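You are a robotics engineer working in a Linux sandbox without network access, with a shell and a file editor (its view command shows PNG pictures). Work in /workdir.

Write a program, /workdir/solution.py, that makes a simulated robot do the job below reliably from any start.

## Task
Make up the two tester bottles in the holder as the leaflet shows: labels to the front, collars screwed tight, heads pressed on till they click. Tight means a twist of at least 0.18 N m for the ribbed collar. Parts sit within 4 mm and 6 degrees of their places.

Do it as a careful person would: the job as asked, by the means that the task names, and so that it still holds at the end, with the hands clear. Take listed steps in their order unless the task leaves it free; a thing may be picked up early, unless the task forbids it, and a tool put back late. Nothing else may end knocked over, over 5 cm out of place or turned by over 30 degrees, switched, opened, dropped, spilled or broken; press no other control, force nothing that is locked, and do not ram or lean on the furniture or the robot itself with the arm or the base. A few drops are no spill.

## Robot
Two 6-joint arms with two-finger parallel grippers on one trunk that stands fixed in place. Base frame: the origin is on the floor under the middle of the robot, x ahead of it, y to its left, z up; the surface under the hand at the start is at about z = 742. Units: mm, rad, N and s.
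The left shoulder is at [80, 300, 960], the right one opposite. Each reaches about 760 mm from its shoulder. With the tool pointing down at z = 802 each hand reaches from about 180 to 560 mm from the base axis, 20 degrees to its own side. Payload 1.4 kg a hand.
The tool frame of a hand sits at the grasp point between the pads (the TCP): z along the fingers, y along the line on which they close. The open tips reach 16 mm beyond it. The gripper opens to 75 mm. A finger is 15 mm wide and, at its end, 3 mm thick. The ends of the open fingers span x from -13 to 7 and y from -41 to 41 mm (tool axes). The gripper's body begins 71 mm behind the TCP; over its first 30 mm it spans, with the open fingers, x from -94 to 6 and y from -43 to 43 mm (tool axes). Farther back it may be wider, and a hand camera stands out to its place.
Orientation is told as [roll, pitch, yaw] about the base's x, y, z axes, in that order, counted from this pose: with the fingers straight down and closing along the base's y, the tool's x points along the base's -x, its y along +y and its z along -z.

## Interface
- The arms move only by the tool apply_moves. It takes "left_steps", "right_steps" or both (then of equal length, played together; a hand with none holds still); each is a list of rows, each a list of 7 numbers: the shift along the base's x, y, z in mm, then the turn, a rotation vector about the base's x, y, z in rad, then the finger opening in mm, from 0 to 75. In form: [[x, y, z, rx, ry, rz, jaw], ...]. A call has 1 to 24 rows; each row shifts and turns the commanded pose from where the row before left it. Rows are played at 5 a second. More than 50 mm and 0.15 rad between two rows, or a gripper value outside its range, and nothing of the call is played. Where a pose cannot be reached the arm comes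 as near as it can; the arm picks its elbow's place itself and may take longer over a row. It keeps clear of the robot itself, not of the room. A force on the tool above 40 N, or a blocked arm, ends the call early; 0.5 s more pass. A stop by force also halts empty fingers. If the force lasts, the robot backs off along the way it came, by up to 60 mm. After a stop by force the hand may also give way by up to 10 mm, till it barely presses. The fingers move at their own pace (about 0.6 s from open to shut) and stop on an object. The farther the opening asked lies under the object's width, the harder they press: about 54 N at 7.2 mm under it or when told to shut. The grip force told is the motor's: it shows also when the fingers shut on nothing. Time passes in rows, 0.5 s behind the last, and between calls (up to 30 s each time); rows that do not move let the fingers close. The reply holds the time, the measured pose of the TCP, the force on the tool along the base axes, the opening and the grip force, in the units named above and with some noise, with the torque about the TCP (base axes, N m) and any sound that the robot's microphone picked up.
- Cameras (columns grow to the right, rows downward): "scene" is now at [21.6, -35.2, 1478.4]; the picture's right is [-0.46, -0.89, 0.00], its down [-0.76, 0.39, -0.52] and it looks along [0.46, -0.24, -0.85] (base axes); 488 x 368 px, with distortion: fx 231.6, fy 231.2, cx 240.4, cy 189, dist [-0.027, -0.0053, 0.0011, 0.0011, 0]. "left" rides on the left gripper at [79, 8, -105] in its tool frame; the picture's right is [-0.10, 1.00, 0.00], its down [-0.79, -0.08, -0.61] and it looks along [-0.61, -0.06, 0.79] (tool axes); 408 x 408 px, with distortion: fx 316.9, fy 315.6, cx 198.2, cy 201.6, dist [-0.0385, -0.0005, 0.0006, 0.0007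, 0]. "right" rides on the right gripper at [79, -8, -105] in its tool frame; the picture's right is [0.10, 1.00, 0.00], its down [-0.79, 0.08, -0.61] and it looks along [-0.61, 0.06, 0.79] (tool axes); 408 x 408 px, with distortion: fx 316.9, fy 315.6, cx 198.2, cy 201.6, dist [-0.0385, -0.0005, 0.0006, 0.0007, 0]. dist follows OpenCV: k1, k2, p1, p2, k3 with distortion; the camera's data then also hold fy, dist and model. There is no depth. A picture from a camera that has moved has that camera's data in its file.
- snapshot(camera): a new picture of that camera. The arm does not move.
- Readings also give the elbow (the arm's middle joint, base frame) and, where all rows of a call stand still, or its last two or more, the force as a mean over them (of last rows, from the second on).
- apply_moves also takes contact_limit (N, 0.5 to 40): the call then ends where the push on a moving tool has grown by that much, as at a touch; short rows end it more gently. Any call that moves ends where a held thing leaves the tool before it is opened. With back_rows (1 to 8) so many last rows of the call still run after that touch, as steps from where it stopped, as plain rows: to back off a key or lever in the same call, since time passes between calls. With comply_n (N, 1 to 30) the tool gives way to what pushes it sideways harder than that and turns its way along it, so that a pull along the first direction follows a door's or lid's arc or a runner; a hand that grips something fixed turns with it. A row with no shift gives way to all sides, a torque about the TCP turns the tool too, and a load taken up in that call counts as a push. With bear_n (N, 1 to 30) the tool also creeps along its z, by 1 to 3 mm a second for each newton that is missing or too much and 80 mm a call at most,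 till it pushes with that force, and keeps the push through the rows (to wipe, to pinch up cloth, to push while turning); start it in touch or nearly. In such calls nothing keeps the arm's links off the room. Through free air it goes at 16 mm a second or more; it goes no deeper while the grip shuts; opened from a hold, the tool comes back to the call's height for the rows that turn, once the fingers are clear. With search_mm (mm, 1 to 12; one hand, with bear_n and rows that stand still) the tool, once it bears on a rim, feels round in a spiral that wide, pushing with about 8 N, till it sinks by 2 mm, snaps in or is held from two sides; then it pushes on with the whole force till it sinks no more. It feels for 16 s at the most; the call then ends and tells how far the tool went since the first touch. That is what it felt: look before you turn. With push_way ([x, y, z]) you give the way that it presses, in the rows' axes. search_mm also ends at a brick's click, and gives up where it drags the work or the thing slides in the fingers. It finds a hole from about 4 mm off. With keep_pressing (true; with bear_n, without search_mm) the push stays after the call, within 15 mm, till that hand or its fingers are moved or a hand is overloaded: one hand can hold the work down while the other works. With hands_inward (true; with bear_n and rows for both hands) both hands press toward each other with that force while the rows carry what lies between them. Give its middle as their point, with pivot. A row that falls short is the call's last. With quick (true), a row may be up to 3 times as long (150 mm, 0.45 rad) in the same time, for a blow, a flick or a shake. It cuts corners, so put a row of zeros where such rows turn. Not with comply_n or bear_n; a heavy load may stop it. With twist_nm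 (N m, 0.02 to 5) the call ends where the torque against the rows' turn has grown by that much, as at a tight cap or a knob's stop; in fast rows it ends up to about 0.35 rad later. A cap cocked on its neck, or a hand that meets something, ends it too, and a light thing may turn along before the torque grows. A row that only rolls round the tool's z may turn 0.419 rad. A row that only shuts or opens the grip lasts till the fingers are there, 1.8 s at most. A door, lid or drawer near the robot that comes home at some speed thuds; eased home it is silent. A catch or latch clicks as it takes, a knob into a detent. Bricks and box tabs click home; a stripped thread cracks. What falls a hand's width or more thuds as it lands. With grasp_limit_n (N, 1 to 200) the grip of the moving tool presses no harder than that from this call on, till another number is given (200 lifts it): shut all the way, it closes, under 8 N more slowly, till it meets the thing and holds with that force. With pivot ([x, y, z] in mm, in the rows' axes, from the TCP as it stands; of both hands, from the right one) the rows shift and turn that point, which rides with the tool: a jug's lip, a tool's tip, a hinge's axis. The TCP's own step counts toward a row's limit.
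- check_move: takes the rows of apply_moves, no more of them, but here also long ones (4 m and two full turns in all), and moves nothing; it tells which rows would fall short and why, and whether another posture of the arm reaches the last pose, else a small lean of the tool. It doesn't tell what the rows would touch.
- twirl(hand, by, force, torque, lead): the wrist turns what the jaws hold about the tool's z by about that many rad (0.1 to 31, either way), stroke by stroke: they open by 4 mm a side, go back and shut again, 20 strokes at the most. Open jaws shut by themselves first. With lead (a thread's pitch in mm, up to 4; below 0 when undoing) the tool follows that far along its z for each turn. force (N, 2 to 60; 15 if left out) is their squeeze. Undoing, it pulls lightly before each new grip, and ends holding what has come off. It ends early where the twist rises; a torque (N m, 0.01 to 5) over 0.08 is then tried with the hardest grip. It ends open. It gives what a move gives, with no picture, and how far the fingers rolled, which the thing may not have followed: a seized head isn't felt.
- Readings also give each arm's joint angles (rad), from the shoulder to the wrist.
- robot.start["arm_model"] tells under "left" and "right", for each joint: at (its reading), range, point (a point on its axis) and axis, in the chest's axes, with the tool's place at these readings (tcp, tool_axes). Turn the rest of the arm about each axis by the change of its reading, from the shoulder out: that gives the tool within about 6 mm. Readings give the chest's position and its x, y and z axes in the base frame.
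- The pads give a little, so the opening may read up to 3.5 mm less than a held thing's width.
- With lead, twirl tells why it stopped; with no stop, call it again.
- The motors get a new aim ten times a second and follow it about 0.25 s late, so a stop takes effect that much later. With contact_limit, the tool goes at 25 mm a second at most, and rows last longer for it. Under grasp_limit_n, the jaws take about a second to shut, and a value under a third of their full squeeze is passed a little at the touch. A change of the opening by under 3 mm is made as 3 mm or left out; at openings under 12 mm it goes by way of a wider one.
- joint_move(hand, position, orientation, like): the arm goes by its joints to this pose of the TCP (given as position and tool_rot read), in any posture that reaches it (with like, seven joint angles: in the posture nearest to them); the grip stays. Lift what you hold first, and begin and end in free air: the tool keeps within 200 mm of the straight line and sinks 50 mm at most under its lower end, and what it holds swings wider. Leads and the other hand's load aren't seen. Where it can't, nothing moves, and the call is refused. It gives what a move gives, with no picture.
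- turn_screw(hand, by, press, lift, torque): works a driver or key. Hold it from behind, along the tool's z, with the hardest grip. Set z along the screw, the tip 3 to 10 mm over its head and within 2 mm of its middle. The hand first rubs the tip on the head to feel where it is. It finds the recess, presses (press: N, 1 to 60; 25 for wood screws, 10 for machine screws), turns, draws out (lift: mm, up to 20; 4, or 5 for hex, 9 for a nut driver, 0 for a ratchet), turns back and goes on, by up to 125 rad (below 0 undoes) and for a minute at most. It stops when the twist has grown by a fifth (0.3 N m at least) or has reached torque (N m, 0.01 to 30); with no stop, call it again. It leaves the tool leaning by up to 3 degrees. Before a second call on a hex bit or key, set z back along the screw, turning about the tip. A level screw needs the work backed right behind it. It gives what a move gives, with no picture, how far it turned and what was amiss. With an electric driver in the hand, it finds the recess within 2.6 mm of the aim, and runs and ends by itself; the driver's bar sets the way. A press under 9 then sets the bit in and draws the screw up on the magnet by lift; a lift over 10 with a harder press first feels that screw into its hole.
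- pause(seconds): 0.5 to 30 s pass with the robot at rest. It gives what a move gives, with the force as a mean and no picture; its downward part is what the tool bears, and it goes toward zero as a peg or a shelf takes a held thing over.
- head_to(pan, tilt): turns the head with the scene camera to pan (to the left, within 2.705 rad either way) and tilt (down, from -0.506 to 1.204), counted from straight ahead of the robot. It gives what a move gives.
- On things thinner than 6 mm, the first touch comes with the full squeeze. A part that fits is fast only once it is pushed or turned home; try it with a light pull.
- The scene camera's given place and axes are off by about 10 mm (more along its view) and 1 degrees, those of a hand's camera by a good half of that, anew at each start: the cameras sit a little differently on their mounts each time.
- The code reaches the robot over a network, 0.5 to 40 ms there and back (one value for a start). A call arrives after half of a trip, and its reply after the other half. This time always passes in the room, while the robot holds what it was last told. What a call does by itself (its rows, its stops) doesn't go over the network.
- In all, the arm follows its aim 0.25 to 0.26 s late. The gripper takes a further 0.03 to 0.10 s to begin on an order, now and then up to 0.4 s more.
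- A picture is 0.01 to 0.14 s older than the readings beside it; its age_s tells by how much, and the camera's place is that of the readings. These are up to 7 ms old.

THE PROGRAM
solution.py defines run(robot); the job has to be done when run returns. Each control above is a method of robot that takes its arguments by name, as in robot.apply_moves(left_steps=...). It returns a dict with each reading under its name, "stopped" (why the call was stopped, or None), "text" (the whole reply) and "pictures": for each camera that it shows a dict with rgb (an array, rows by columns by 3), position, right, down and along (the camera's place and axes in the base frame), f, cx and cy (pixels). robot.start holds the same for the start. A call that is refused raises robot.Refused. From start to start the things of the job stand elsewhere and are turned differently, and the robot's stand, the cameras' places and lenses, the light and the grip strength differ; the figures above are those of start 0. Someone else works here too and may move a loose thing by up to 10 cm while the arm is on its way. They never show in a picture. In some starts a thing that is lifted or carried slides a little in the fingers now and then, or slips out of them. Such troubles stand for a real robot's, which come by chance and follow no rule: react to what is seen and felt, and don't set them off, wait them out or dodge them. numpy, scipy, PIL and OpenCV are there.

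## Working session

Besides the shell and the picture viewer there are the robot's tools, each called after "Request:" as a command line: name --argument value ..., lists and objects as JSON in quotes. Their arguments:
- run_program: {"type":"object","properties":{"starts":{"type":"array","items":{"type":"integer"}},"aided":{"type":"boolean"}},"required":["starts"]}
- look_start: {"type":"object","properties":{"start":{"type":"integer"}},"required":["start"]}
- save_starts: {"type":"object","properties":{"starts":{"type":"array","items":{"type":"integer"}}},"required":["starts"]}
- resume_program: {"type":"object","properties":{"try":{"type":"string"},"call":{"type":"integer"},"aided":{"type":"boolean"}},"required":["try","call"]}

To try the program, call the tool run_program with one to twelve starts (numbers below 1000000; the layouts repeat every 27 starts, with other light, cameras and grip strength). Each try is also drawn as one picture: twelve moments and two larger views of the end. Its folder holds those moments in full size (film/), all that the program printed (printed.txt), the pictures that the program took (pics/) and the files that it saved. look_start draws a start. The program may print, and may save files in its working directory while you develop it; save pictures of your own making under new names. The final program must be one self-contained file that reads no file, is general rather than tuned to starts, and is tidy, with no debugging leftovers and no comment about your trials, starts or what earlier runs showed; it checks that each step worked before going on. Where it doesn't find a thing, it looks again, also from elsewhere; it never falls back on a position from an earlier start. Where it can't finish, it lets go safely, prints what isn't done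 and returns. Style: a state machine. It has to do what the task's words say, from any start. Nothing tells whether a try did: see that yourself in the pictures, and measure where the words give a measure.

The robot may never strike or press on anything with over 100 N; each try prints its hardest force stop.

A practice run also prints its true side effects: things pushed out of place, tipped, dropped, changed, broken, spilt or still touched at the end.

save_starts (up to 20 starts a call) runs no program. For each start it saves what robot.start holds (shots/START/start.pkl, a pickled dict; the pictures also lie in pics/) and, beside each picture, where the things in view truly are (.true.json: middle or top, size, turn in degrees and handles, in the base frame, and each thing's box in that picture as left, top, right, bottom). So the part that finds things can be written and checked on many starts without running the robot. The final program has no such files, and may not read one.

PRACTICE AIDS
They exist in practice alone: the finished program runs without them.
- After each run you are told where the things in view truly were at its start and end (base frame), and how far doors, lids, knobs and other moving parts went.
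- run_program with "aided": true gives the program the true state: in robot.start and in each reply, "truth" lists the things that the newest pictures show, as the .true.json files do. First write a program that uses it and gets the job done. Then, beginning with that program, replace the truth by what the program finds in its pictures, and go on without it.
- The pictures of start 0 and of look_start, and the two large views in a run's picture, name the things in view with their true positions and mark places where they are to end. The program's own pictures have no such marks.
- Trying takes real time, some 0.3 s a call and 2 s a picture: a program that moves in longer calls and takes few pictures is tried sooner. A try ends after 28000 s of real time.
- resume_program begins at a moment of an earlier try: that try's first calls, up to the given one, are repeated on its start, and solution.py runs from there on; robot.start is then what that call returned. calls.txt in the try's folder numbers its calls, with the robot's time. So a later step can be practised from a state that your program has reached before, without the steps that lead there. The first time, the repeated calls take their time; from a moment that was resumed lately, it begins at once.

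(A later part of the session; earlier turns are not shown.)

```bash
        ray, aside = unit(point[keep] - eye), unit(across[keep]) * np.maximum(1.3 / picture.focal[0], 0.8 / reach[keep, None])
        (depth_a, paint_a, normal_a, source_a), (depth_b, paint_b, normal_b, source_b) = (
            cast(bodies, eye, unit(ray + side * aside)) for side in (1, -1))
        apart = np.abs(np.minimum(depth_a, 1e4) - np.minimum(depth_b, 1e4)) > 8
        creased = np.sum(normal_a * normal_b, 1) < 0.6
        one_solid = np.all(source_a == source_b, 1)
        real = ((paint_a != paint_b) | apart | creased) & ~(one_solid & (rounding[keep, 0] != 0))
        real &= np.minimum(depth_a, depth_b) > reach[keep] - 25
        contrast = PAINT_TONE[paint_a] - PAINT_TONE[paint_b]
        contrast[:, 0] += SKYLIGHT * (normal_a[:, 2] - normal_b[:, 2])
        keep = keep[real]

        self.picture, self.owner, self.reach = picture, owner[keep], reach[keep]
        self.contrast = contrast[real]
        self.variance = (PAINT_SPREAD[paint_a] ** 2 + PAINT_SPREAD[paint_b] ** 2)[real] + (0.3 * self.contrast) ** 2
        self.outward = np.where(depth_a > depth_b, 1.0, -1.0)[real] * ~one_solid[real]
        local = carry(to_camera, point[keep])
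        self.pixel = picture.project(local)
        by_shift = np.stack([picture.project(local + 0.01 * axis) - self.pixel for axis in camera[:3, :3]], -1) * 100
        self.by_twist = np.concatenate([np.cross(point[keep, None], by_shift), by_shift], -1)
        self.along = unit(np.einsum("nij,nj->ni", by_shift, tangent[keep]))
        self.normal = self.along[:, ::-1] * [1, -1]

    def __len__(self):
        return len(self.owner)

    def rough_match(self, rows, pixels, blur):
        """How well each trial placing of some edge points shows their contrast in a blurred picture."""
        tone = cv2.GaussianBlur(self.picture.tone, (0, 0), blur)
        probe = self.normal[rows] * (blur + 0.5)
        telling = self.contrast[rows] / self.variance[rows]
        telling *= 3 / (np.sum(telling * self.contrast[rows], 1, keepdims=True) + 1)
        seen = sample(tone, pixels + probe) - sample(tone, pixels - probe)
        return np.tanh(np.einsum("knc,nc->kn", seen, telling))

    def crossings(self, width):
        """The picture's edges within width of each point, along its normal: offsets and their merit."""
        steps = np.arange(-width - 2, width + 2.1, 0.5)
        line = self.pixel[:, None] + steps[:, None] * self.normal[:, None]
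        colour = np.mean([sample(self.picture.colour, line + k * self.along[:, None]) for k in (-1.2, 0, 1.2)], 0)
        slope = np.linalg.norm(colour[:, 2:] - colour[:, :-2], axis=2)
        before, here, after = slope[:, 2:-4], slope[:, 3:-3], slope[:, 4:-2]
        offset = steps[4:-4] + 0.25 * np.clip((before - after) / (before - 2 * here + after - 1e-6), -1, 1)
        tone = np.log(colour + 12) @ OPPONENTS.T
        seen = tone[:, 8:] - tone[:, :-8]
        misfit = np.sum((seen - 0.8 * self.contrast[:, None]) ** 2 / self.variance[:, None], 2)
        strongest = cv2.dilate(here, np.ones((1, 13)))
        merit = here ** 2 / (here ** 2 + 16) * here / (strongest + 1e-6) / (1 + (misfit / 7) ** 2)
        return offset, merit * ((here >= before) & (here > after))


E
cat > d_world.py <<'E'
# --------------------------------------------------------------------------------------- world

class Thing:
    """Something on the bench. Its pose counts from the hand that holds it, or else from the room."""

    def __init__(self, world, name, shape):
        self.world, self.name, self.shape = world, name, shape
        self.slot = world.allot(np.zeros(6))
        self.nominal, self.hand, self.known = np.eye(4), None, False

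    @property
    def local(self):
        return self.nominal @ from_twist(self.world.state[self.slot])

    @property
    def pose(self):
        return self.hand.pose @ self.local if self.hand else self.local

    def bodies(self):
        return [(self.shape, self.pose)]

    def jacobian(self):
        result = self.hand.jacobian() if self.hand else np.zeros((6, len(self.world.state)))
        result[:, self.slot] = adjoint(self.pose)
        return result


class Arm:
    """An arm's readings and the errors that lie between them and its true pose."""
    PLAY = np.array([0.07, 0.07, 0.09, 0.12, 0.12, 0.15]) * DEG

    def __init__(self, world, name, start):
        self.world, self.name, self.side = world, name, 1 if name == "left" else -1
        self.zeros = world.allot(np.array([1, 1, 1, 2.5, 2.5, 2.5]) * DEG)
        self.sag = world.allot(np.array([0, 0.08, 0.15, 0.6, 0.8, 0]) * DEG)
        self.play = world.allot(self.PLAY)
        self.footing = world.allot(spread(0.4, 8))
        self.mount = world.allot(spread(0.35, (4, 4, 7)))
        self.foot = shift(SHOULDER_AXIS * [1, self.side, 1])
        self.joints = None
        self.take_readings(start)
        self.read_mount = inverse(self.read_pose) @ Picture(name, start["pictures"][name]).read_pose

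    def take_readings(self, reply):
        axes = Rotation.from_euler("xyz", reply[self.name + "_tool_rot"]).as_matrix()
        self.gap = reply[self.name + "_finger_gap"]
        self.move_to(pose(axes, reply[self.name + "_position"]) @ POINTING_DOWN)

    def move_to(self, read_pose):
        joints = joints_for(self.side, read_pose)
        if self.joints is not None:
            travel = np.abs(joints - self.joints)
            self.world.fade(self.play, self.PLAY, np.exp(-(travel + 0.3 * travel.max()) / 0.15 - 0.004))
        self.read_pose, self.joints = read_pose, joints

    def joint_errors(self, joints):
        state = self.world.state
        return state[self.zeros] + state[self.play] + state[self.sag] * gravity_torques(self.side, joints)

    def stand(self):
        return self.foot @ from_twist(self.world.state[self.footing]) @ inverse(self.foot)

    def frames(self, joints):
        """True frames of the links and the tool at these joint readings."""
        stand = self.stand()
        return [stand @ frame for frame in link_frames(self.side, joints + self.joint_errors(joints))]

    def solve(self, tool):
        """Joint readings at which the tool truly has this pose."""
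        joints = joints_for(self.side, inverse(self.stand()) @ tool)
        return joints - self.joint_errors(joints - self.world.state[self.zeros])

    @property
    def pose(self):
        return self.frames(self.joints)[-1]

    @property
    def camera_mount(self):
        return self.read_mount @ from_twist(self.world.state[self.mount])

    def bodies(self):
        """The fingers, whose outline the arm's own camera is set by."""
        tool = self.pose
        return [(shape, tool @ shift(side * self.gap / 2 * Y)) for side, shape in FINGERS.items()]

    def bulk(self):
        frames = self.frames(self.joints)
        return self.bodies() + [(PALM, frames[-1]), (HAND_CAMERA, frames[-1]), *zip(LINKS, frames[1:])]

    def jacobian(self):
        frames = self.frames(self.joints)
        axes = (-self.side * Z, Y, Y, Y, -self.side * X, -self.side * Z)
        by_joint = np.column_stack([adjoint(frame)[:, :3] @ axis for frame, axis in zip(frames[:5] + frames[4:5], axes)])
        result = np.zeros((6, len(self.world.state)))
        result[:, self.zeros] = result[:, self.play] = by_joint
        result[:, self.sag] = by_joint * gravity_torques(self.side, self.joints)
        result[:, self.footing] = adjoint(self.foot)
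        return result


@dataclass
class Match:
    """How many edge points of a thing were due in a picture, and what share of them was there."""
    due: int = 0
    share: float = 0.0

    @property
    def good(self):
        return self.due >= 10 and self.share >= 0.55

    @property
    def bad(self):
        return self.due >= 10 and self.share < 0.4


class World:
    """Kalman filter over the errors of arms and cameras and the poses of the things."""

    def __init__(self, start):
        self.state, self.covariance = np.zeros(0), np.zeros((0, 0))
        self.random = np.random.default_rng(0)
        self.arms = {name: Arm(self, name, start) for name in ("left", "right")}
        self.head_mount = self.allot(spread(0.9, (7, 7, 12)))
        self.things = []
        self.table = self.add("table", TABLE)
        self.holder = self.add("holder", HOLDER)
        self.bottle_board = self.add("bottle board", BOTTLE_BOARD)
        self.pump_board = self.add("pump board", PUMP_BOARD)
        self.fixtures = [self.holder, self.bottle_board, self.pump_board]
        self.put(self.table, shift(742 * Z), spread(0, (0, 0, 8)))

    def allot(self, deviations):
        first = len(self.state)
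        self.state = np.pad(self.state, (0, len(deviations)))
        self.covariance = np.diag(np.concatenate([np.diag(self.covariance), deviations ** 2]))
        return slice(first, len(self.state))

    def add(self, name, shape):
        self.things.append(Thing(self, name, shape))
        return self.things[-1]

    def remember(self):
        return self.state.copy(), self.covariance.copy(), [(t.nominal, t.hand, t.known) for t in self.things]

    def recall(self, memory):
        self.state, self.covariance = memory[0].copy(), memory[1].copy()
        for thing, kept in zip(self.things, memory[2]):
            thing.nominal, thing.hand, thing.known = kept

    def fade(self, slot, deviations, kept):
        self.state[slot] *= kept
        self.covariance[slot] *= kept[:, None]
        self.covariance[:, slot] *= kept
        self.covariance[slot, slot] += np.diag(deviations ** 2 * (1 - kept ** 2))

    def loosen(self, thing, deviations, frame=None):
        """Admits that a thing may have moved by so much, along and about the axes of a frame."""
        into = np.eye(6) if frame is None else adjoint(inverse(thing.pose) @ frame)
        self.covariance[thing.slot, thing.slot] += into * deviations ** 2 @ into.T

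    def put(self, thing, at, deviations, beside=None, hand=None, frame=None):
        """Takes a thing to be at a pose, known that well from another thing or arm, or from the room."""
        follows = beside.jacobian() if beside else np.zeros((6, len(self.state)))
        change = np.eye(len(self.state))
        change[thing.slot] = adjoint(inverse(at)) @ (follows - hand.jacobian() if hand else follows)
        self.covariance = change @ self.covariance @ change.T
        self.state[thing.slot] = 0
        thing.nominal, thing.hand, thing.known = inverse(hand.pose) @ at if hand else at, hand, True
        self.loosen(thing, deviations, frame)

    def relative(self, thing, other, frame):
        return adjoint(inverse(frame)) @ (thing.jacobian() - other.jacobian())

    def doubt(self, thing, other, frame):
        """Standard deviations of a thing's pose against another, as a twist in a frame."""
        rows = self.relative(thing, other, frame)
        return np.sqrt(np.maximum(np.diag(rows @ self.covariance @ rows.T), 0))

    def tie(self, thing, other, at, deviations, frame=None):
        """Uses the knowledge that another thing keeps this one so near to a pose."""
        frame = at if frame is None else frame
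        rows = self.relative(thing, other, frame)
        error = to_twist(inverse(frame) @ at @ inverse(thing.pose) @ frame)
        gain = self.covariance @ rows.T @ np.linalg.inv(rows @ self.covariance @ rows.T + np.diag(deviations ** 2))
        self.state = self.state + gain @ error
        self.covariance = self.covariance - gain @ rows @ self.covariance

    def camera_pose(self, picture):
        if picture.camera in self.arms:
            return self.arms[picture.camera].pose @ self.arms[picture.camera].camera_mount
        return picture.read_pose @ from_twist(self.state[self.head_mount])

    def camera_jacobian(self, picture):
        arm = self.arms.get(picture.camera)
        result = arm.jacobian() if arm else np.zeros((6, len(self.state)))
        result[:, arm.mount if arm else self.head_mount] = adjoint(self.camera_pose(picture))
        return result

    def scenery(self, without=()):
        bodies = [(thing.shape, thing.pose) for thing in self.things if thing.known and thing not in without]
        return bodies + [(BACKDROP, self.holder.pose)] * self.holder.known

    def in_sight(self, camera, without=()):
        """All bodies that may show in a camera's pictures."""
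        return self.scenery(without) + [body for arm in self.arms.values() for body in arm.bulk()
                                        if arm.name != camera or body[0] is not HAND_CAMERA]

    def outline(self, picture, subjects):
        """The subjects' outline, the subject of each of its points, and how the state moves the points."""
        bodies = [(index, body) for index, subject in enumerate(subjects) for body in subject.bodies()]
        outline = Outline(picture, self.camera_pose(picture), [body for _, body in bodies], self.in_sight(picture.camera))
        subject_of = np.array([index for index, _ in bodies])[outline.owner]
        camera = self.camera_jacobian(picture)
        motion = np.zeros((len(outline), 2, len(self.state)))
        for index, subject in enumerate(subjects):
            motion[subject_of == index] = outline.by_twist[subject_of == index] @ (subject.jacobian() - camera)
        return outline, subject_of, motion

    def seek(self, picture, subjects):
        """Moves the state, within its doubt, to where the subjects roughly match the picture."""
        outline, subject_of, motion = self.outline(picture, subjects)
        share = np.minimum(1, 90 / np.bincount(subject_of, minlength=1).clip(1))[subject_of]
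        rows = np.flatnonzero(self.random.random(len(outline)) < share)
        if len(rows) < 8:
            return
        values, vectors = np.linalg.eigh(self.covariance)
        root = vectors * np.sqrt(np.maximum(values, 0))
        moves, sizes, ways = np.linalg.svd(motion[rows].reshape(2 * len(rows), -1) @ root, full_matrices=False)
        moves, ways = (moves * sizes)[:, :12], ways[:12]
        pixels = np.percentile(np.abs(moves), 95, axis=0)
        if pixels[0] < 1:
            return
        trials = self.random.normal(size=(1200, 12)) * 1.3 * (pixels > 0.5)
        for _ in range(7):
            trials[0] = trials.mean(0)
            width = np.max(trials.std(0) * pixels)
            placed = outline.pixel[rows] + (trials @ moves.T).reshape(len(trials), -1, 2)
            scores = outline.rough_match(rows, placed, np.clip(width / 3, 0.8, 5)).sum(1) - 0.5 * np.sum(trials ** 2, 1)
            best = trials[np.argsort(-scores)[:16]]
            if width < 1:
                break
            scatter = 0.45 * best.std(0) + 0.15 * trials.std(0)
            trials = best[self.random.integers(16, size=400) ** 2 // 16] + self.random.normal(size=(400, 12)) * scatter
        self.state = self.state + root @ (best[:4].mean(0) @ ways)

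    def refine(self, picture, subjects, prior, width):
        """One robust step of the iterated update. Gives the pictures's information and the matches."""
        outline, subject_of, motion = self.outline(picture, subjects)
        size = len(self.state)
        if not len(outline):
            return np.zeros((size, size)), [Match() for _ in subjects]
        offsets, merits = outline.crossings(width)
        member = subject_of[:, None] == np.arange(len(subjects))
        swelling = member * outline.outward[:, None]
        rows = np.hstack([np.einsum("ni,nij->nj", outline.normal, motion), swelling])
        covariance = np.pad(self.covariance, (0, len(subjects)))
        covariance[size:, size:] = np.eye(len(subjects)) * 0.2 ** 2
        variance = (0.25 ** 2 + (0.15 * picture.focal[0] / outline.reach) ** 2) * (2 + member.sum(0) / 40)[subject_of]
        change = np.pad(self.state - prior, (0, len(subjects)))
        offsets = offsets + (rows @ change)[:, None]
        each = np.arange(len(outline))
        for tolerance in np.geomspace(width / 2, 0.6, 5):
            misses = offsets - (rows @ change)[:, None]
            slack = np.hypot(tolerance, 0.25 * picture.focal[0] / outline.reach)
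            votes = merits / (1 + (misses / slack[:, None]) ** 2 / 2) ** 2
            pick = votes.argmax(1)
            weighted = rows.T * (votes[each, pick] / variance)
            information = weighted @ rows
            change = covariance @ np.linalg.solve(np.eye(len(change)) + information @ covariance,
                                                  weighted @ offsets[each, pick])
        self.state = prior + change[:size]
        found = np.minimum(votes[each, pick] / 0.4, 1)
        own = information[size:, size:] + np.linalg.inv(covariance[size:, size:])
        information = information[:size, :size] - information[:size, size:] @ np.linalg.solve(own, information[size:, :size])
        return information, [Match(int(m.sum()), float(found[m].sum() / max(m.sum(), 1))) for m in member.T]

    def observe(self, picture, subjects):
        """Updates the filter from a picture of things or own fingers, leaving out those that don't match."""
        prior, matches = self.state, {}
        while subjects:
            self.seek(picture, subjects)
            for width in (5, 3, 3):
                information, found = self.refine(picture, subjects, prior, width)
            matches.update(zip(subjects, found))
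            doubtful = [s for s in subjects if matches[s].due and not matches[s].good]
            if not doubtful:
                updated = self.covariance @ np.linalg.inv(np.eye(len(prior)) + information @ self.covariance)
                self.covariance = (updated + updated.T) / 2
                break
            self.state = prior
            subjects = [s for s in subjects if matches[s].good]
        return matches


E
cd ../dev && cat > core.py <<'E'
import glob,os
os.environ.setdefault('OMP_NUM_THREADS','1');os.environ.setdefault('OPENBLAS_NUM_THREADS','1')
for _f in sorted(glob.glob('/workdir/src/[a-y]_*.py')): exec(compile(open(_f).read(),_f,'exec'))
np.set_printoptions(suppress=True,linewidth=200,precision=2)
E
cat > t3.py <<'E'
from core import *
import pickle,sys,time
q=np.array([.3,.2,1.5,.7,1.2,.5])
for s in(1,-1): assert abs(joints_for(s,link_frames(s,q)[-1])-q).max()<1e-6
stats={}
for run in sys.argv[1:]:
    d=pickle.load(open(run+'/log.pkl','rb'));obs,out=pickle.load(open(run+'/cams.pkl','rb'))
    w=World(d['start']);print((w.arms['right'].joints-np.delete(d['start']['right_joint angles'],2))*1000)
    P=[]
    for n,R,p in obs:
        t={'bottle holder':w.holder,'pump board':w.pump_board,'bottle board':w.bottle_board}.get(n)
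        if t is None: t=w.add(n,bottle_shape(n.split()[0]) if n.endswith('bottle') else ring_shape(n.split()[0]) if 'ring' in n else {'pump':PUMP,'ribbed collar':COLLAR,'pump head':HEAD}[n])
        P.append((t,pose(R,p)@shift(X*12.7*(n=='pump head'))))
    for t,T in P: w.put(t,shift(Z*(742-min(T[2,3] for _,T in P)))@T,spread((.05,.05,2),(3,3,.2)),beside=w.table)
    for i,l in enumerate(d['log']):
        h=l['cam'];pic=Picture(h,l['reply']['pictures'][h]);t0=time.time()
        for a in w.arms.values(): a.take_readings(l['last'])
        if h!='scene': a=w.arms[h];a.move_to(pic.read_pose@inverse(a.read_mount))
        if l['tag']=='jaw' and a.gap<25: continue
        b=inverse(w.holder.pose)@a.pose;sd=w.doubt(w.holder,a,shift(origin(a.pose)))
        m=w.observe(pic,[a] if l['tag']=='jaw' else w.things[1:])
        e=step_between(b,inverse(w.holder.pose)@a.pose)
        if run==sys.argv[1] and (i%30<12 or i%5==0): print(i,h[0],'%.1fs'%(time.time()-t0),e[:3]/DEG,e[3:],sd[3:],' '.join(f'{k.name[:1]}{k.name.split()[-1][:3]}{v.due}:{v.share:.2f}' for k,v in m.items() if v.due and (not v.good or k in(w.holder,a) or i==0)))
        if l['tag']!='jaw':
            px=np.mgrid[4:pic.size[1]-4:3,4:pic.size[0]-4:3][::-1].transpose(1,2,0).astype(float);C=w.camera_pose(pic)
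            dep,pa,no,so=cast(w.in_sight(h),origin(C),pic.rays(px.reshape(-1,2))@C[:3,:3].T);tone=sample(pic.tone,px).reshape(-1,3)
            tone=tone-np.median(tone[pa==1],0);tone[:,0]-=SKYLIGHT*(no[:,2]-1)
            for n,k in PAINT.items():
                mk=cv2.erode((pa==k).reshape(px.shape[:2]).astype(np.uint8),np.ones((2,2))).ravel()>0
                stats.setdefault(n,[]).append(np.c_[tone[mk],no[mk,2]][::1+mk.sum()//200])
    for a in w.arms.values(): print(w.state[a.zeros]/DEG,w.state[a.sag]/DEG,w.state[a.footing]/spread(1,1),w.state[a.mount]/spread(1,1))
for n,v in stats.items():
    v=np.vstack(v);print(n,len(v),np.median(v,0),(np.percentile(v,90,0)-np.percentile(v,10,0))/2.56,np.polyfit(v[:,3]+np.random.randn(len(v))*.01,v[:,0],1)[0].round(2))
E
python3 t3.py ../runs/005_start{18,9,3,6}
```

```text
[ 0.14  0.73 -1.32  0.17 -0.21 -0.86]
0 s 0.2s [ 0.   -0.    0.08] [ 1.09 -0.11 -5.02] [20.13 15.81 13.44] hhol227:0.78 bboa74:0.89 pboa209:0.78 gbot68:0.70 grin25:0.61 ppum23:0.79 pbot64:0.70 prin26:0.83 ppum22:0.82 phea19:0.79 rcol24:0.83 phea22:0.86
1 l 0.1s [0. 0. 0.] [0. 0. 0.] [11.35 13.74 18.99] llef205:1.00
2 l 0.1s [0. 0. 0.] [0. 0. 0.] [11.33 13.75 19.02] llef214:0.99
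3 l 0.1s [0. 0. 0.] [0. 0. 0.] [11.33 13.75 19.02] llef214:0.99
4 l 0.1s [0. 0. 0.] [0. 0. 0.] [11.33 13.75 19.02] llef214:1.00
7 l 0.4s [ 4.59 -0.84 -4.19] [0.65 1.55 3.66] [14.2  14.43 15.3 ] hhol734:0.86 phea4:1.00
8 l 0.2s [-0.04 -0.34  0.02] [ 0.89 -0.73 -0.88] [1.66 1.4  1.77] hhol716:0.81
9 l 0.4s [ 0.01  0.05 -0.05] [-0.77 -0.16 -0.21] [0.89 1.44 1.62] hhol547:0.78 pbot3:0.89
10 l 0.2s [ 0.11 -0.16  0.21] [0.56 1.05 0.32] [0.86 0.92 0.93] hhol833:0.74
11 l 0.2s [ 0.04 -0.03 -0.16] [-0.67 -0.58 -0.39] [0.85 0.87 0.91] hhol598:0.80
15 l 0.3s [-0.   0.  -0.1] [-0.24 -0.33  0.42] [0.72 0.73 0.73] hhol644:0.81 ppum9:0.87
20 l 0.6s [0.02 0.06 0.23] [-0.25  1.2  -0.51] [0.71 0.7  0.79] hhol680:0.83 ppum9:0.61 phea4:1.00 rcol8:0.83
25 l 0.4s [-0.02 -0.03 -0.14] [-0.41 -0.51  0.3 ] [0.67 0.68 0.63] hhol603:0.86 rcol7:0.77
30 l 0.2s [-0.02 -0.09 -0.  ] [ 0.09 -0.47  0.23] [0.68 0.7  0.73] hhol854:0.75
31 r 0.1s [0. 0. 0.] [0. 0. 0.] [11.09 13.72 18.57] rrig210:1.00
32 r 0.1s [0. 0. 0.] [0. 0. 0.] [11.1  13.72 18.56] rrig218:1.00
33 r 0.1s [0. 0. 0.] [0. 0. 0.] [11.11 13.72 18.57] rrig219:0.99
34 r 0.1s [0. 0. 0.] [0. 0. 0.] [11.11 13.72 18.57] rrig219:0.99
37 r 0.2s [ 0.91  0.05 -0.37] [-4.01  1.17  1.26] [13.82 13.75 14.23] hhol720:0.78
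38 r 0.2s [0.   0.03 0.11] [-0.6   0.39  1.14] [1.42 0.99 2.15] hhol644:0.78
39 r 0.2s [-0.16 -0.06  0.25] [-0.1  -1.34 -0.65] [1.35 1.06 1.11] hhol707:0.80
40 r 0.2s [-0.   -0.12 -0.33] [ 1.54 -0.97 -0.71] [0.82 0.78 0.9 ] hhol667:0.84
41 r 0.4s [ 0.02  0.09 -0.03] [ 0.13 -0.71 -0.66] [1.07 1.05 1.15] hhol662:0.76 grin7:0.87
45 r 0.4s [ 0.01  0.09 -0.02] [ 0.95  0.38 -0.72] [0.83 0.75 1.06] hhol835:0.79 pbot8:0.96
50 r 0.2s [0.1  0.09 0.06] [-0.35  0.32 -0.26] [0.74 0.81 0.8 ] hhol715:0.81
55 r 0.2s [-0.07 -0.04 -0.12] [ 0.11 -0.35  0.09] [0.7  0.64 0.69] hhol636:0.77
60 r 0.2s [-0.   -0.06  0.15] [-0.21  0.44  0.16] [0.66 0.65 0.65] hhol678:0.83
[ 0.66  0.74 -0.18  0.14  2.17 -4.88] [0.   0.02 0.03 0.37 1.19 0.  ] [-0.02 -0.9  -0.09  0.55 -2.64  1.86] [ 0.43 -0.29  0.35  3.63  0.34 -2.53]
[-0.45  0.06 -0.08 -0.76 -1.65 -0.08] [0.   0.03 0.05 0.39 0.97 0.  ] [-0.32 -0.82 -0.08 -3.81 -1.6   0.39] [-0.12  0.29 -0.19  1.97 -5.47 -2.38]
[ 0.64 -0.12 -1.37 -1.09  0.05  0.63]
[ 0.04  0.58 -0.69  3.05 -0.3   3.11] [ 0.    0.    0.05 -0.15  0.49  0.  ] [ 0.2  -0.65 -0.    8.    4.24  1.25] [-0.09  0.16  0.26  6.03  1.49 15.36]
[ 0.18  0.46 -0.25 -1.87  0.24 -2.55] [ 0.    0.04 -0.05  0.5   0.77  0.  ] [ -0.22  -1.02   0.01 -11.56  -0.53   2.48] [-0.26 -0.01  0.05 -3.14 -1.02  1.12]
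[ 0.4   2.42 -3.03  0.19  0.79  0.4 ]
[ 0.3   0.47 -0.25  2.03  0.11 -1.29] [0.   0.03 0.02 0.35 1.19 0.  ] [-0.06 -1.05 -0.02  7.28  3.01  2.52] [ 0.12  0.56  0.43 -4.32  2.48 -0.62]
[ 0.03 -0.06 -0.32 -0.7   0.11 -1.99] [0.   0.01 0.09 0.24 0.9  0.  ] [-0.09 -0.49 -0.   -3.32  0.92  4.64] [-0.55 -0.3   0.49  2.95 -5.74 -7.63]
[ 1.58  1.31 -0.74 -0.47  0.85  2.55]
[0.35 0.56 0.29 0.16 0.89 1.78] [ 0.    0.02 -0.03  0.32  0.68  0.  ] [ 0.17 -0.88  0.01  1.13  3.07 -4.95] [0.25 0.4  0.32 7.01 7.53 3.31]
[ 0.39  0.75 -0.23 -0.03  1.35 -3.1 ] [0.   0.01 0.05 0.33 0.84 0.  ] [-0.02 -1.09  0.09 -0.85  2.48 -5.32] [ -0.25   0.05   0.14  -0.39  -7.59 -11.75]
other 35601 [ 0.54 -0.05 -0.17 -0.  ] [0.29 0.03 0.08 0.  ] 0.17
wood 38735 [0. 0. 0. 1.] [0.11 0.01 0.01 0.  ] -0.1
board 35445 [-0.25 -0.06 -0.25  1.  ] [0.14 0.01 0.02 0.39] 0.02
plate 31162 [ 0.07 -0.05 -0.21  1.  ] [0.18 0.02 0.08 0.39] 0.08
pocket 34148 [-0.39 -0.05 -0.22 -0.  ] [0.23 0.02 0.05 0.39] 0.24
yellow 22751 [-0.03  0.24  0.21  1.  ] [0.18 0.09 0.12 0.  ] -0.01
green 24165 [-0.39  0.44 -0.31  0.  ] [0.22 0.07 0.05 0.  ] 0.2
pink 12686 [-0.12 -0.43  0.01  0.  ] [0.24 0.05 0.03 0.39] 0.25
white 19960 [ 0.35 -0.05 -0.17  0.  ] [0.25 0.02 0.03 0.39] 0.26
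black 38560 [-0.69 -0.05 -0.16 -0.22] [0.43 0.01 0.04 0.22] -0.08
```

```bash
cd /workdir; ls; ls src dev runs; wc -l src/*; cat src/a_geometry.py
```

```text
dev
pics
runs
shots
solution.py
src
start0
tab.py
dev:
ba0.py
core.py
e1.py
e2.py
e3.py
exlib.py
fing.py
fit0.py
g.json
kerr.py
kin.py
mont.py
ortho.py
show0.py
t2.py
t3.py
t_ik.py
truecam.py

runs:
002_start1
004_start3
005_start18
005_start3
005_start6
005_start9
006_start9

src:
a_geometry.py
b_shapes.py
c_vision.py
d_world.py
  178 src/a_geometry.py
  236 src/b_shapes.py
  136 src/c_vision.py
  294 src/d_world.py
  844 total
"""Makes up the two tester bottles: bottles, neck rings, pumps, collars, heads.

The arms' readings are some millimetres and degrees off, so one Kalman filter (World) holds the
errors of both arms and all cameras together with the pose of every thing. Each picture updates
it by matching the edges of the things' known shapes. Planner finds grips and free paths in that
world, and Job is the state machine that works through the leaflet and checks every step.
Units: mm, rad, N. Poses are 4 x 4 matrices, twists are (turn, shift).
"""
import itertools
from dataclasses import dataclass
from enum import Enum, auto

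import cv2
import numpy as np
from scipy.spatial import ConvexHull
from scipy.spatial.transform import Rotation

# ------------------------------------------------------------------------------------ geometry

DEG = np.pi / 180
X, Y, Z = np.eye(3)


def unit(v):
    return v / (np.linalg.norm(v, axis=-1, keepdims=True) + 1e-12)


def wrap(angle):
    return (angle + np.pi) % (2 * np.pi) - np.pi


def angle_between(a, b):
    return np.arccos(np.clip(np.sum(unit(a) * unit(b), -1), -1, 1))


def pose(axes=np.eye(3), at=(0, 0, 0)):
    result = np.zeros(np.broadcast_shapes(np.shape(axes)[:-2], np.shape(at)[:-1]) + (4, 4))
    result[..., :3, :3], result[..., :3, 3], result[..., 3, 3] = axes, at, 1
    return result


def shift(by):
    return pose(at=by)


def turn(axis, angle):
    """Pose, or poses for many angles, turned about a unit axis through the origin."""
    k, angle = np.cross(np.eye(3), axis), np.asarray(angle, float)[..., None, None]
    return pose(np.eye(3) + np.sin(angle) * k + (1 - np.cos(angle)) * (k @ k))


def turn_about(point, axis, angle):
    return shift(point) @ turn(axis, angle) @ shift(-point)


def origin(T):
    return T[..., :3, 3]


def z_axis(T):
    return T[..., :3, 2]


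def heading(T):
    return np.arctan2(T[..., 1, 0], T[..., 0, 0])


def tilt(T):
    return angle_between(z_axis(T), Z)


def inverse(T):
    axes = np.swapaxes(T[..., :3, :3], -1, -2)
    return pose(axes, -(axes @ T[..., :3, 3:])[..., 0])


def carry(T, points):
    """The points of frame T, or of many frames, in the outer frame."""
    points = np.asarray(points, float)
    at = origin(T) if points.ndim == 1 else origin(T)[..., None, :]
    return points @ np.swapaxes(T[..., :3, :3], -1, -2) + at


def from_twist(twist):
    return pose(Rotation.from_rotvec(twist[..., :3]).as_matrix(), twist[..., 3:])


def to_twist(T):
    return np.concatenate([Rotation.from_matrix(T[..., :3, :3]).as_rotvec(), origin(T)], -1)


def step_between(start, end):
    """Turn and shift from one pose to another, both along the outer axes."""
    return np.concatenate([to_twist(end @ inverse(start))[..., :3], origin(end) - origin(start)], -1)


def stepped(start, step):
    return pose((from_twist(step) @ start)[..., :3, :3], origin(start) + step[..., 3:])


def aligned(T, direction, about=None):
    """T, turned the shortest way about a point so that its z runs along the direction."""
    axis = unit(np.cross(z_axis(T), direction) + 1e-9 * T[:3, 0])
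    return turn_about(origin(T) if about is None else about, axis, angle_between(z_axis(T), direction)) @ T


def adjoint(T):
    """Maps a small twist in frame T to the twist about the outer origin."""
    axes = T[:3, :3]
    return np.block([[axes, np.zeros((3, 3))], [np.cross(origin(T), axes.T).T, axes]])


def spread(degrees, mm):
    """Standard deviations of a twist."""
    return np.concatenate([np.ones(3) * degrees * DEG, np.ones(3) * mm])


# ---------------------------------------------------------------------------------- kinematics

POINTING_DOWN = pose(np.diag([-1.0, 1.0, -1.0]))
SHOULDER_AXIS, SHOULDER_OFFSET = np.array([60.0, 300.0, 960.0]), 20.0
UPPER_ARM, FOREARM, FOREARM_CRANK, WRIST_LINK = 264.0, 252.2, 0.2402, 74.0
WRIST_IN_TOOL = np.array([-44.4, 0.0, -166.2])
JOINT_LOW = np.array([-2.583, -1.536, 0.5, -1.536, 0.035, -2.059])
JOINT_HIGH = np.array([3.019, 2.059, 3.054, 1.536, 3.107, 2.059])
LINK_KG = np.array([1.4, 1.0, 0.45, 0.4, 0.7])


def leaning(azimuth, lean):
    """Tool orientation whose fingers lean from straight down toward an azimuth."""
    return turn(Z, azimuth) @ turn(Y, -np.asarray(lean)) @ POINTING_DOWN


def link_frames(side, joints):
    """Frames of shoulder axis, upper arm, forearm, wrist link, wrist and tool; side is +1 for left."""
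    q = np.moveaxis(joints, -1, 0)
    column = shift(SHOULDER_AXIS * [1, side, 1]) @ turn(Z, -side * q[0])
    upper = column @ shift(SHOULDER_OFFSET * X) @ turn(Y, q[1])
    fore = upper @ shift(UPPER_ARM * Z) @ turn(Y, q[2] - FOREARM_CRANK)
    link = fore @ shift(FOREARM * Z) @ turn(Y, q[3] + FOREARM_CRANK)
    wrist = link @ shift(WRIST_LINK * Z) @ turn(X, -side * (q[4] - np.pi / 2))
    return column, upper, fore, link, wrist, wrist @ turn(Z, -side * q[5]) @ shift(-WRIST_IN_TOOL)


def joints_for(side, tool):
    """Joint angles for tool poses; out of reach, the elbow comes out beyond its limit."""
    wrist = carry(tool, WRIST_IN_TOOL) - SHOULDER_AXIS * [1, side, 1]
    azimuth = np.arctan2(wrist[..., 1], wrist[..., 0])
    in_plane = turn(Z, -azimuth) @ tool
    pitch = np.arctan2(in_plane[..., 0, 2], in_plane[..., 2, 2]) % (2 * np.pi)
    swing = np.arcsin(np.clip(in_plane[..., 1, 2], -1, 1))
    out = np.hypot(wrist[..., 0], wrist[..., 1]) - SHOULDER_OFFSET - WRIST_LINK * np.sin(pitch)
    up = wrist[..., 2] - WRIST_LINK * np.cos(pitch)
    cosine = np.clip((out ** 2 + up ** 2 - UPPER_ARM ** 2 - FOREARM ** 2) / (2 * UPPER_ARM * FOREARM), -1, 1)
    bend = np.arccos(cosine)
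    shoulder = np.arctan2(out, up) - np.arctan2(FOREARM * np.sin(bend), UPPER_ARM + FOREARM * cosine)
    elbow = bend + FOREARM_CRANK
    roll = heading(turn(X, swing) @ turn(Y, -pitch) @ in_plane)
    return np.stack([-side * azimuth, shoulder, elbow, pitch - shoulder - elbow,
                     np.pi / 2 + side * swing, -side * roll], -1)


def joint_room(joints):
    return np.minimum(joints - JOINT_LOW, JOINT_HIGH - joints).min(-1)


def gravity_torques(side, joints):
    """Rough torque of the arm's own weight on each joint, in N m."""
    _, upper, fore, link, wrist, _ = link_frames(side, joints)
    masses = np.stack([carry(upper, UPPER_ARM / 2 * Z), carry(fore, FOREARM / 2 * Z), origin(link),
                       origin(wrist), carry(wrist, 85 * Z)], -2)
    torques = np.zeros(np.shape(joints))
    for joint, frame, axis in ((1, upper, Y), (2, fore, Y), (3, link, Y), (4, wrist, -side * X)):
        lever = LINK_KG[joint - 1:] @ (masses[..., joint - 1:, :] - origin(frame)[..., None, :])
        torques[..., joint] = np.sum(np.cross(lever, -9.81e-3 * Z) * (frame[..., :3, :3] @ axis), -1)
    return torques
```

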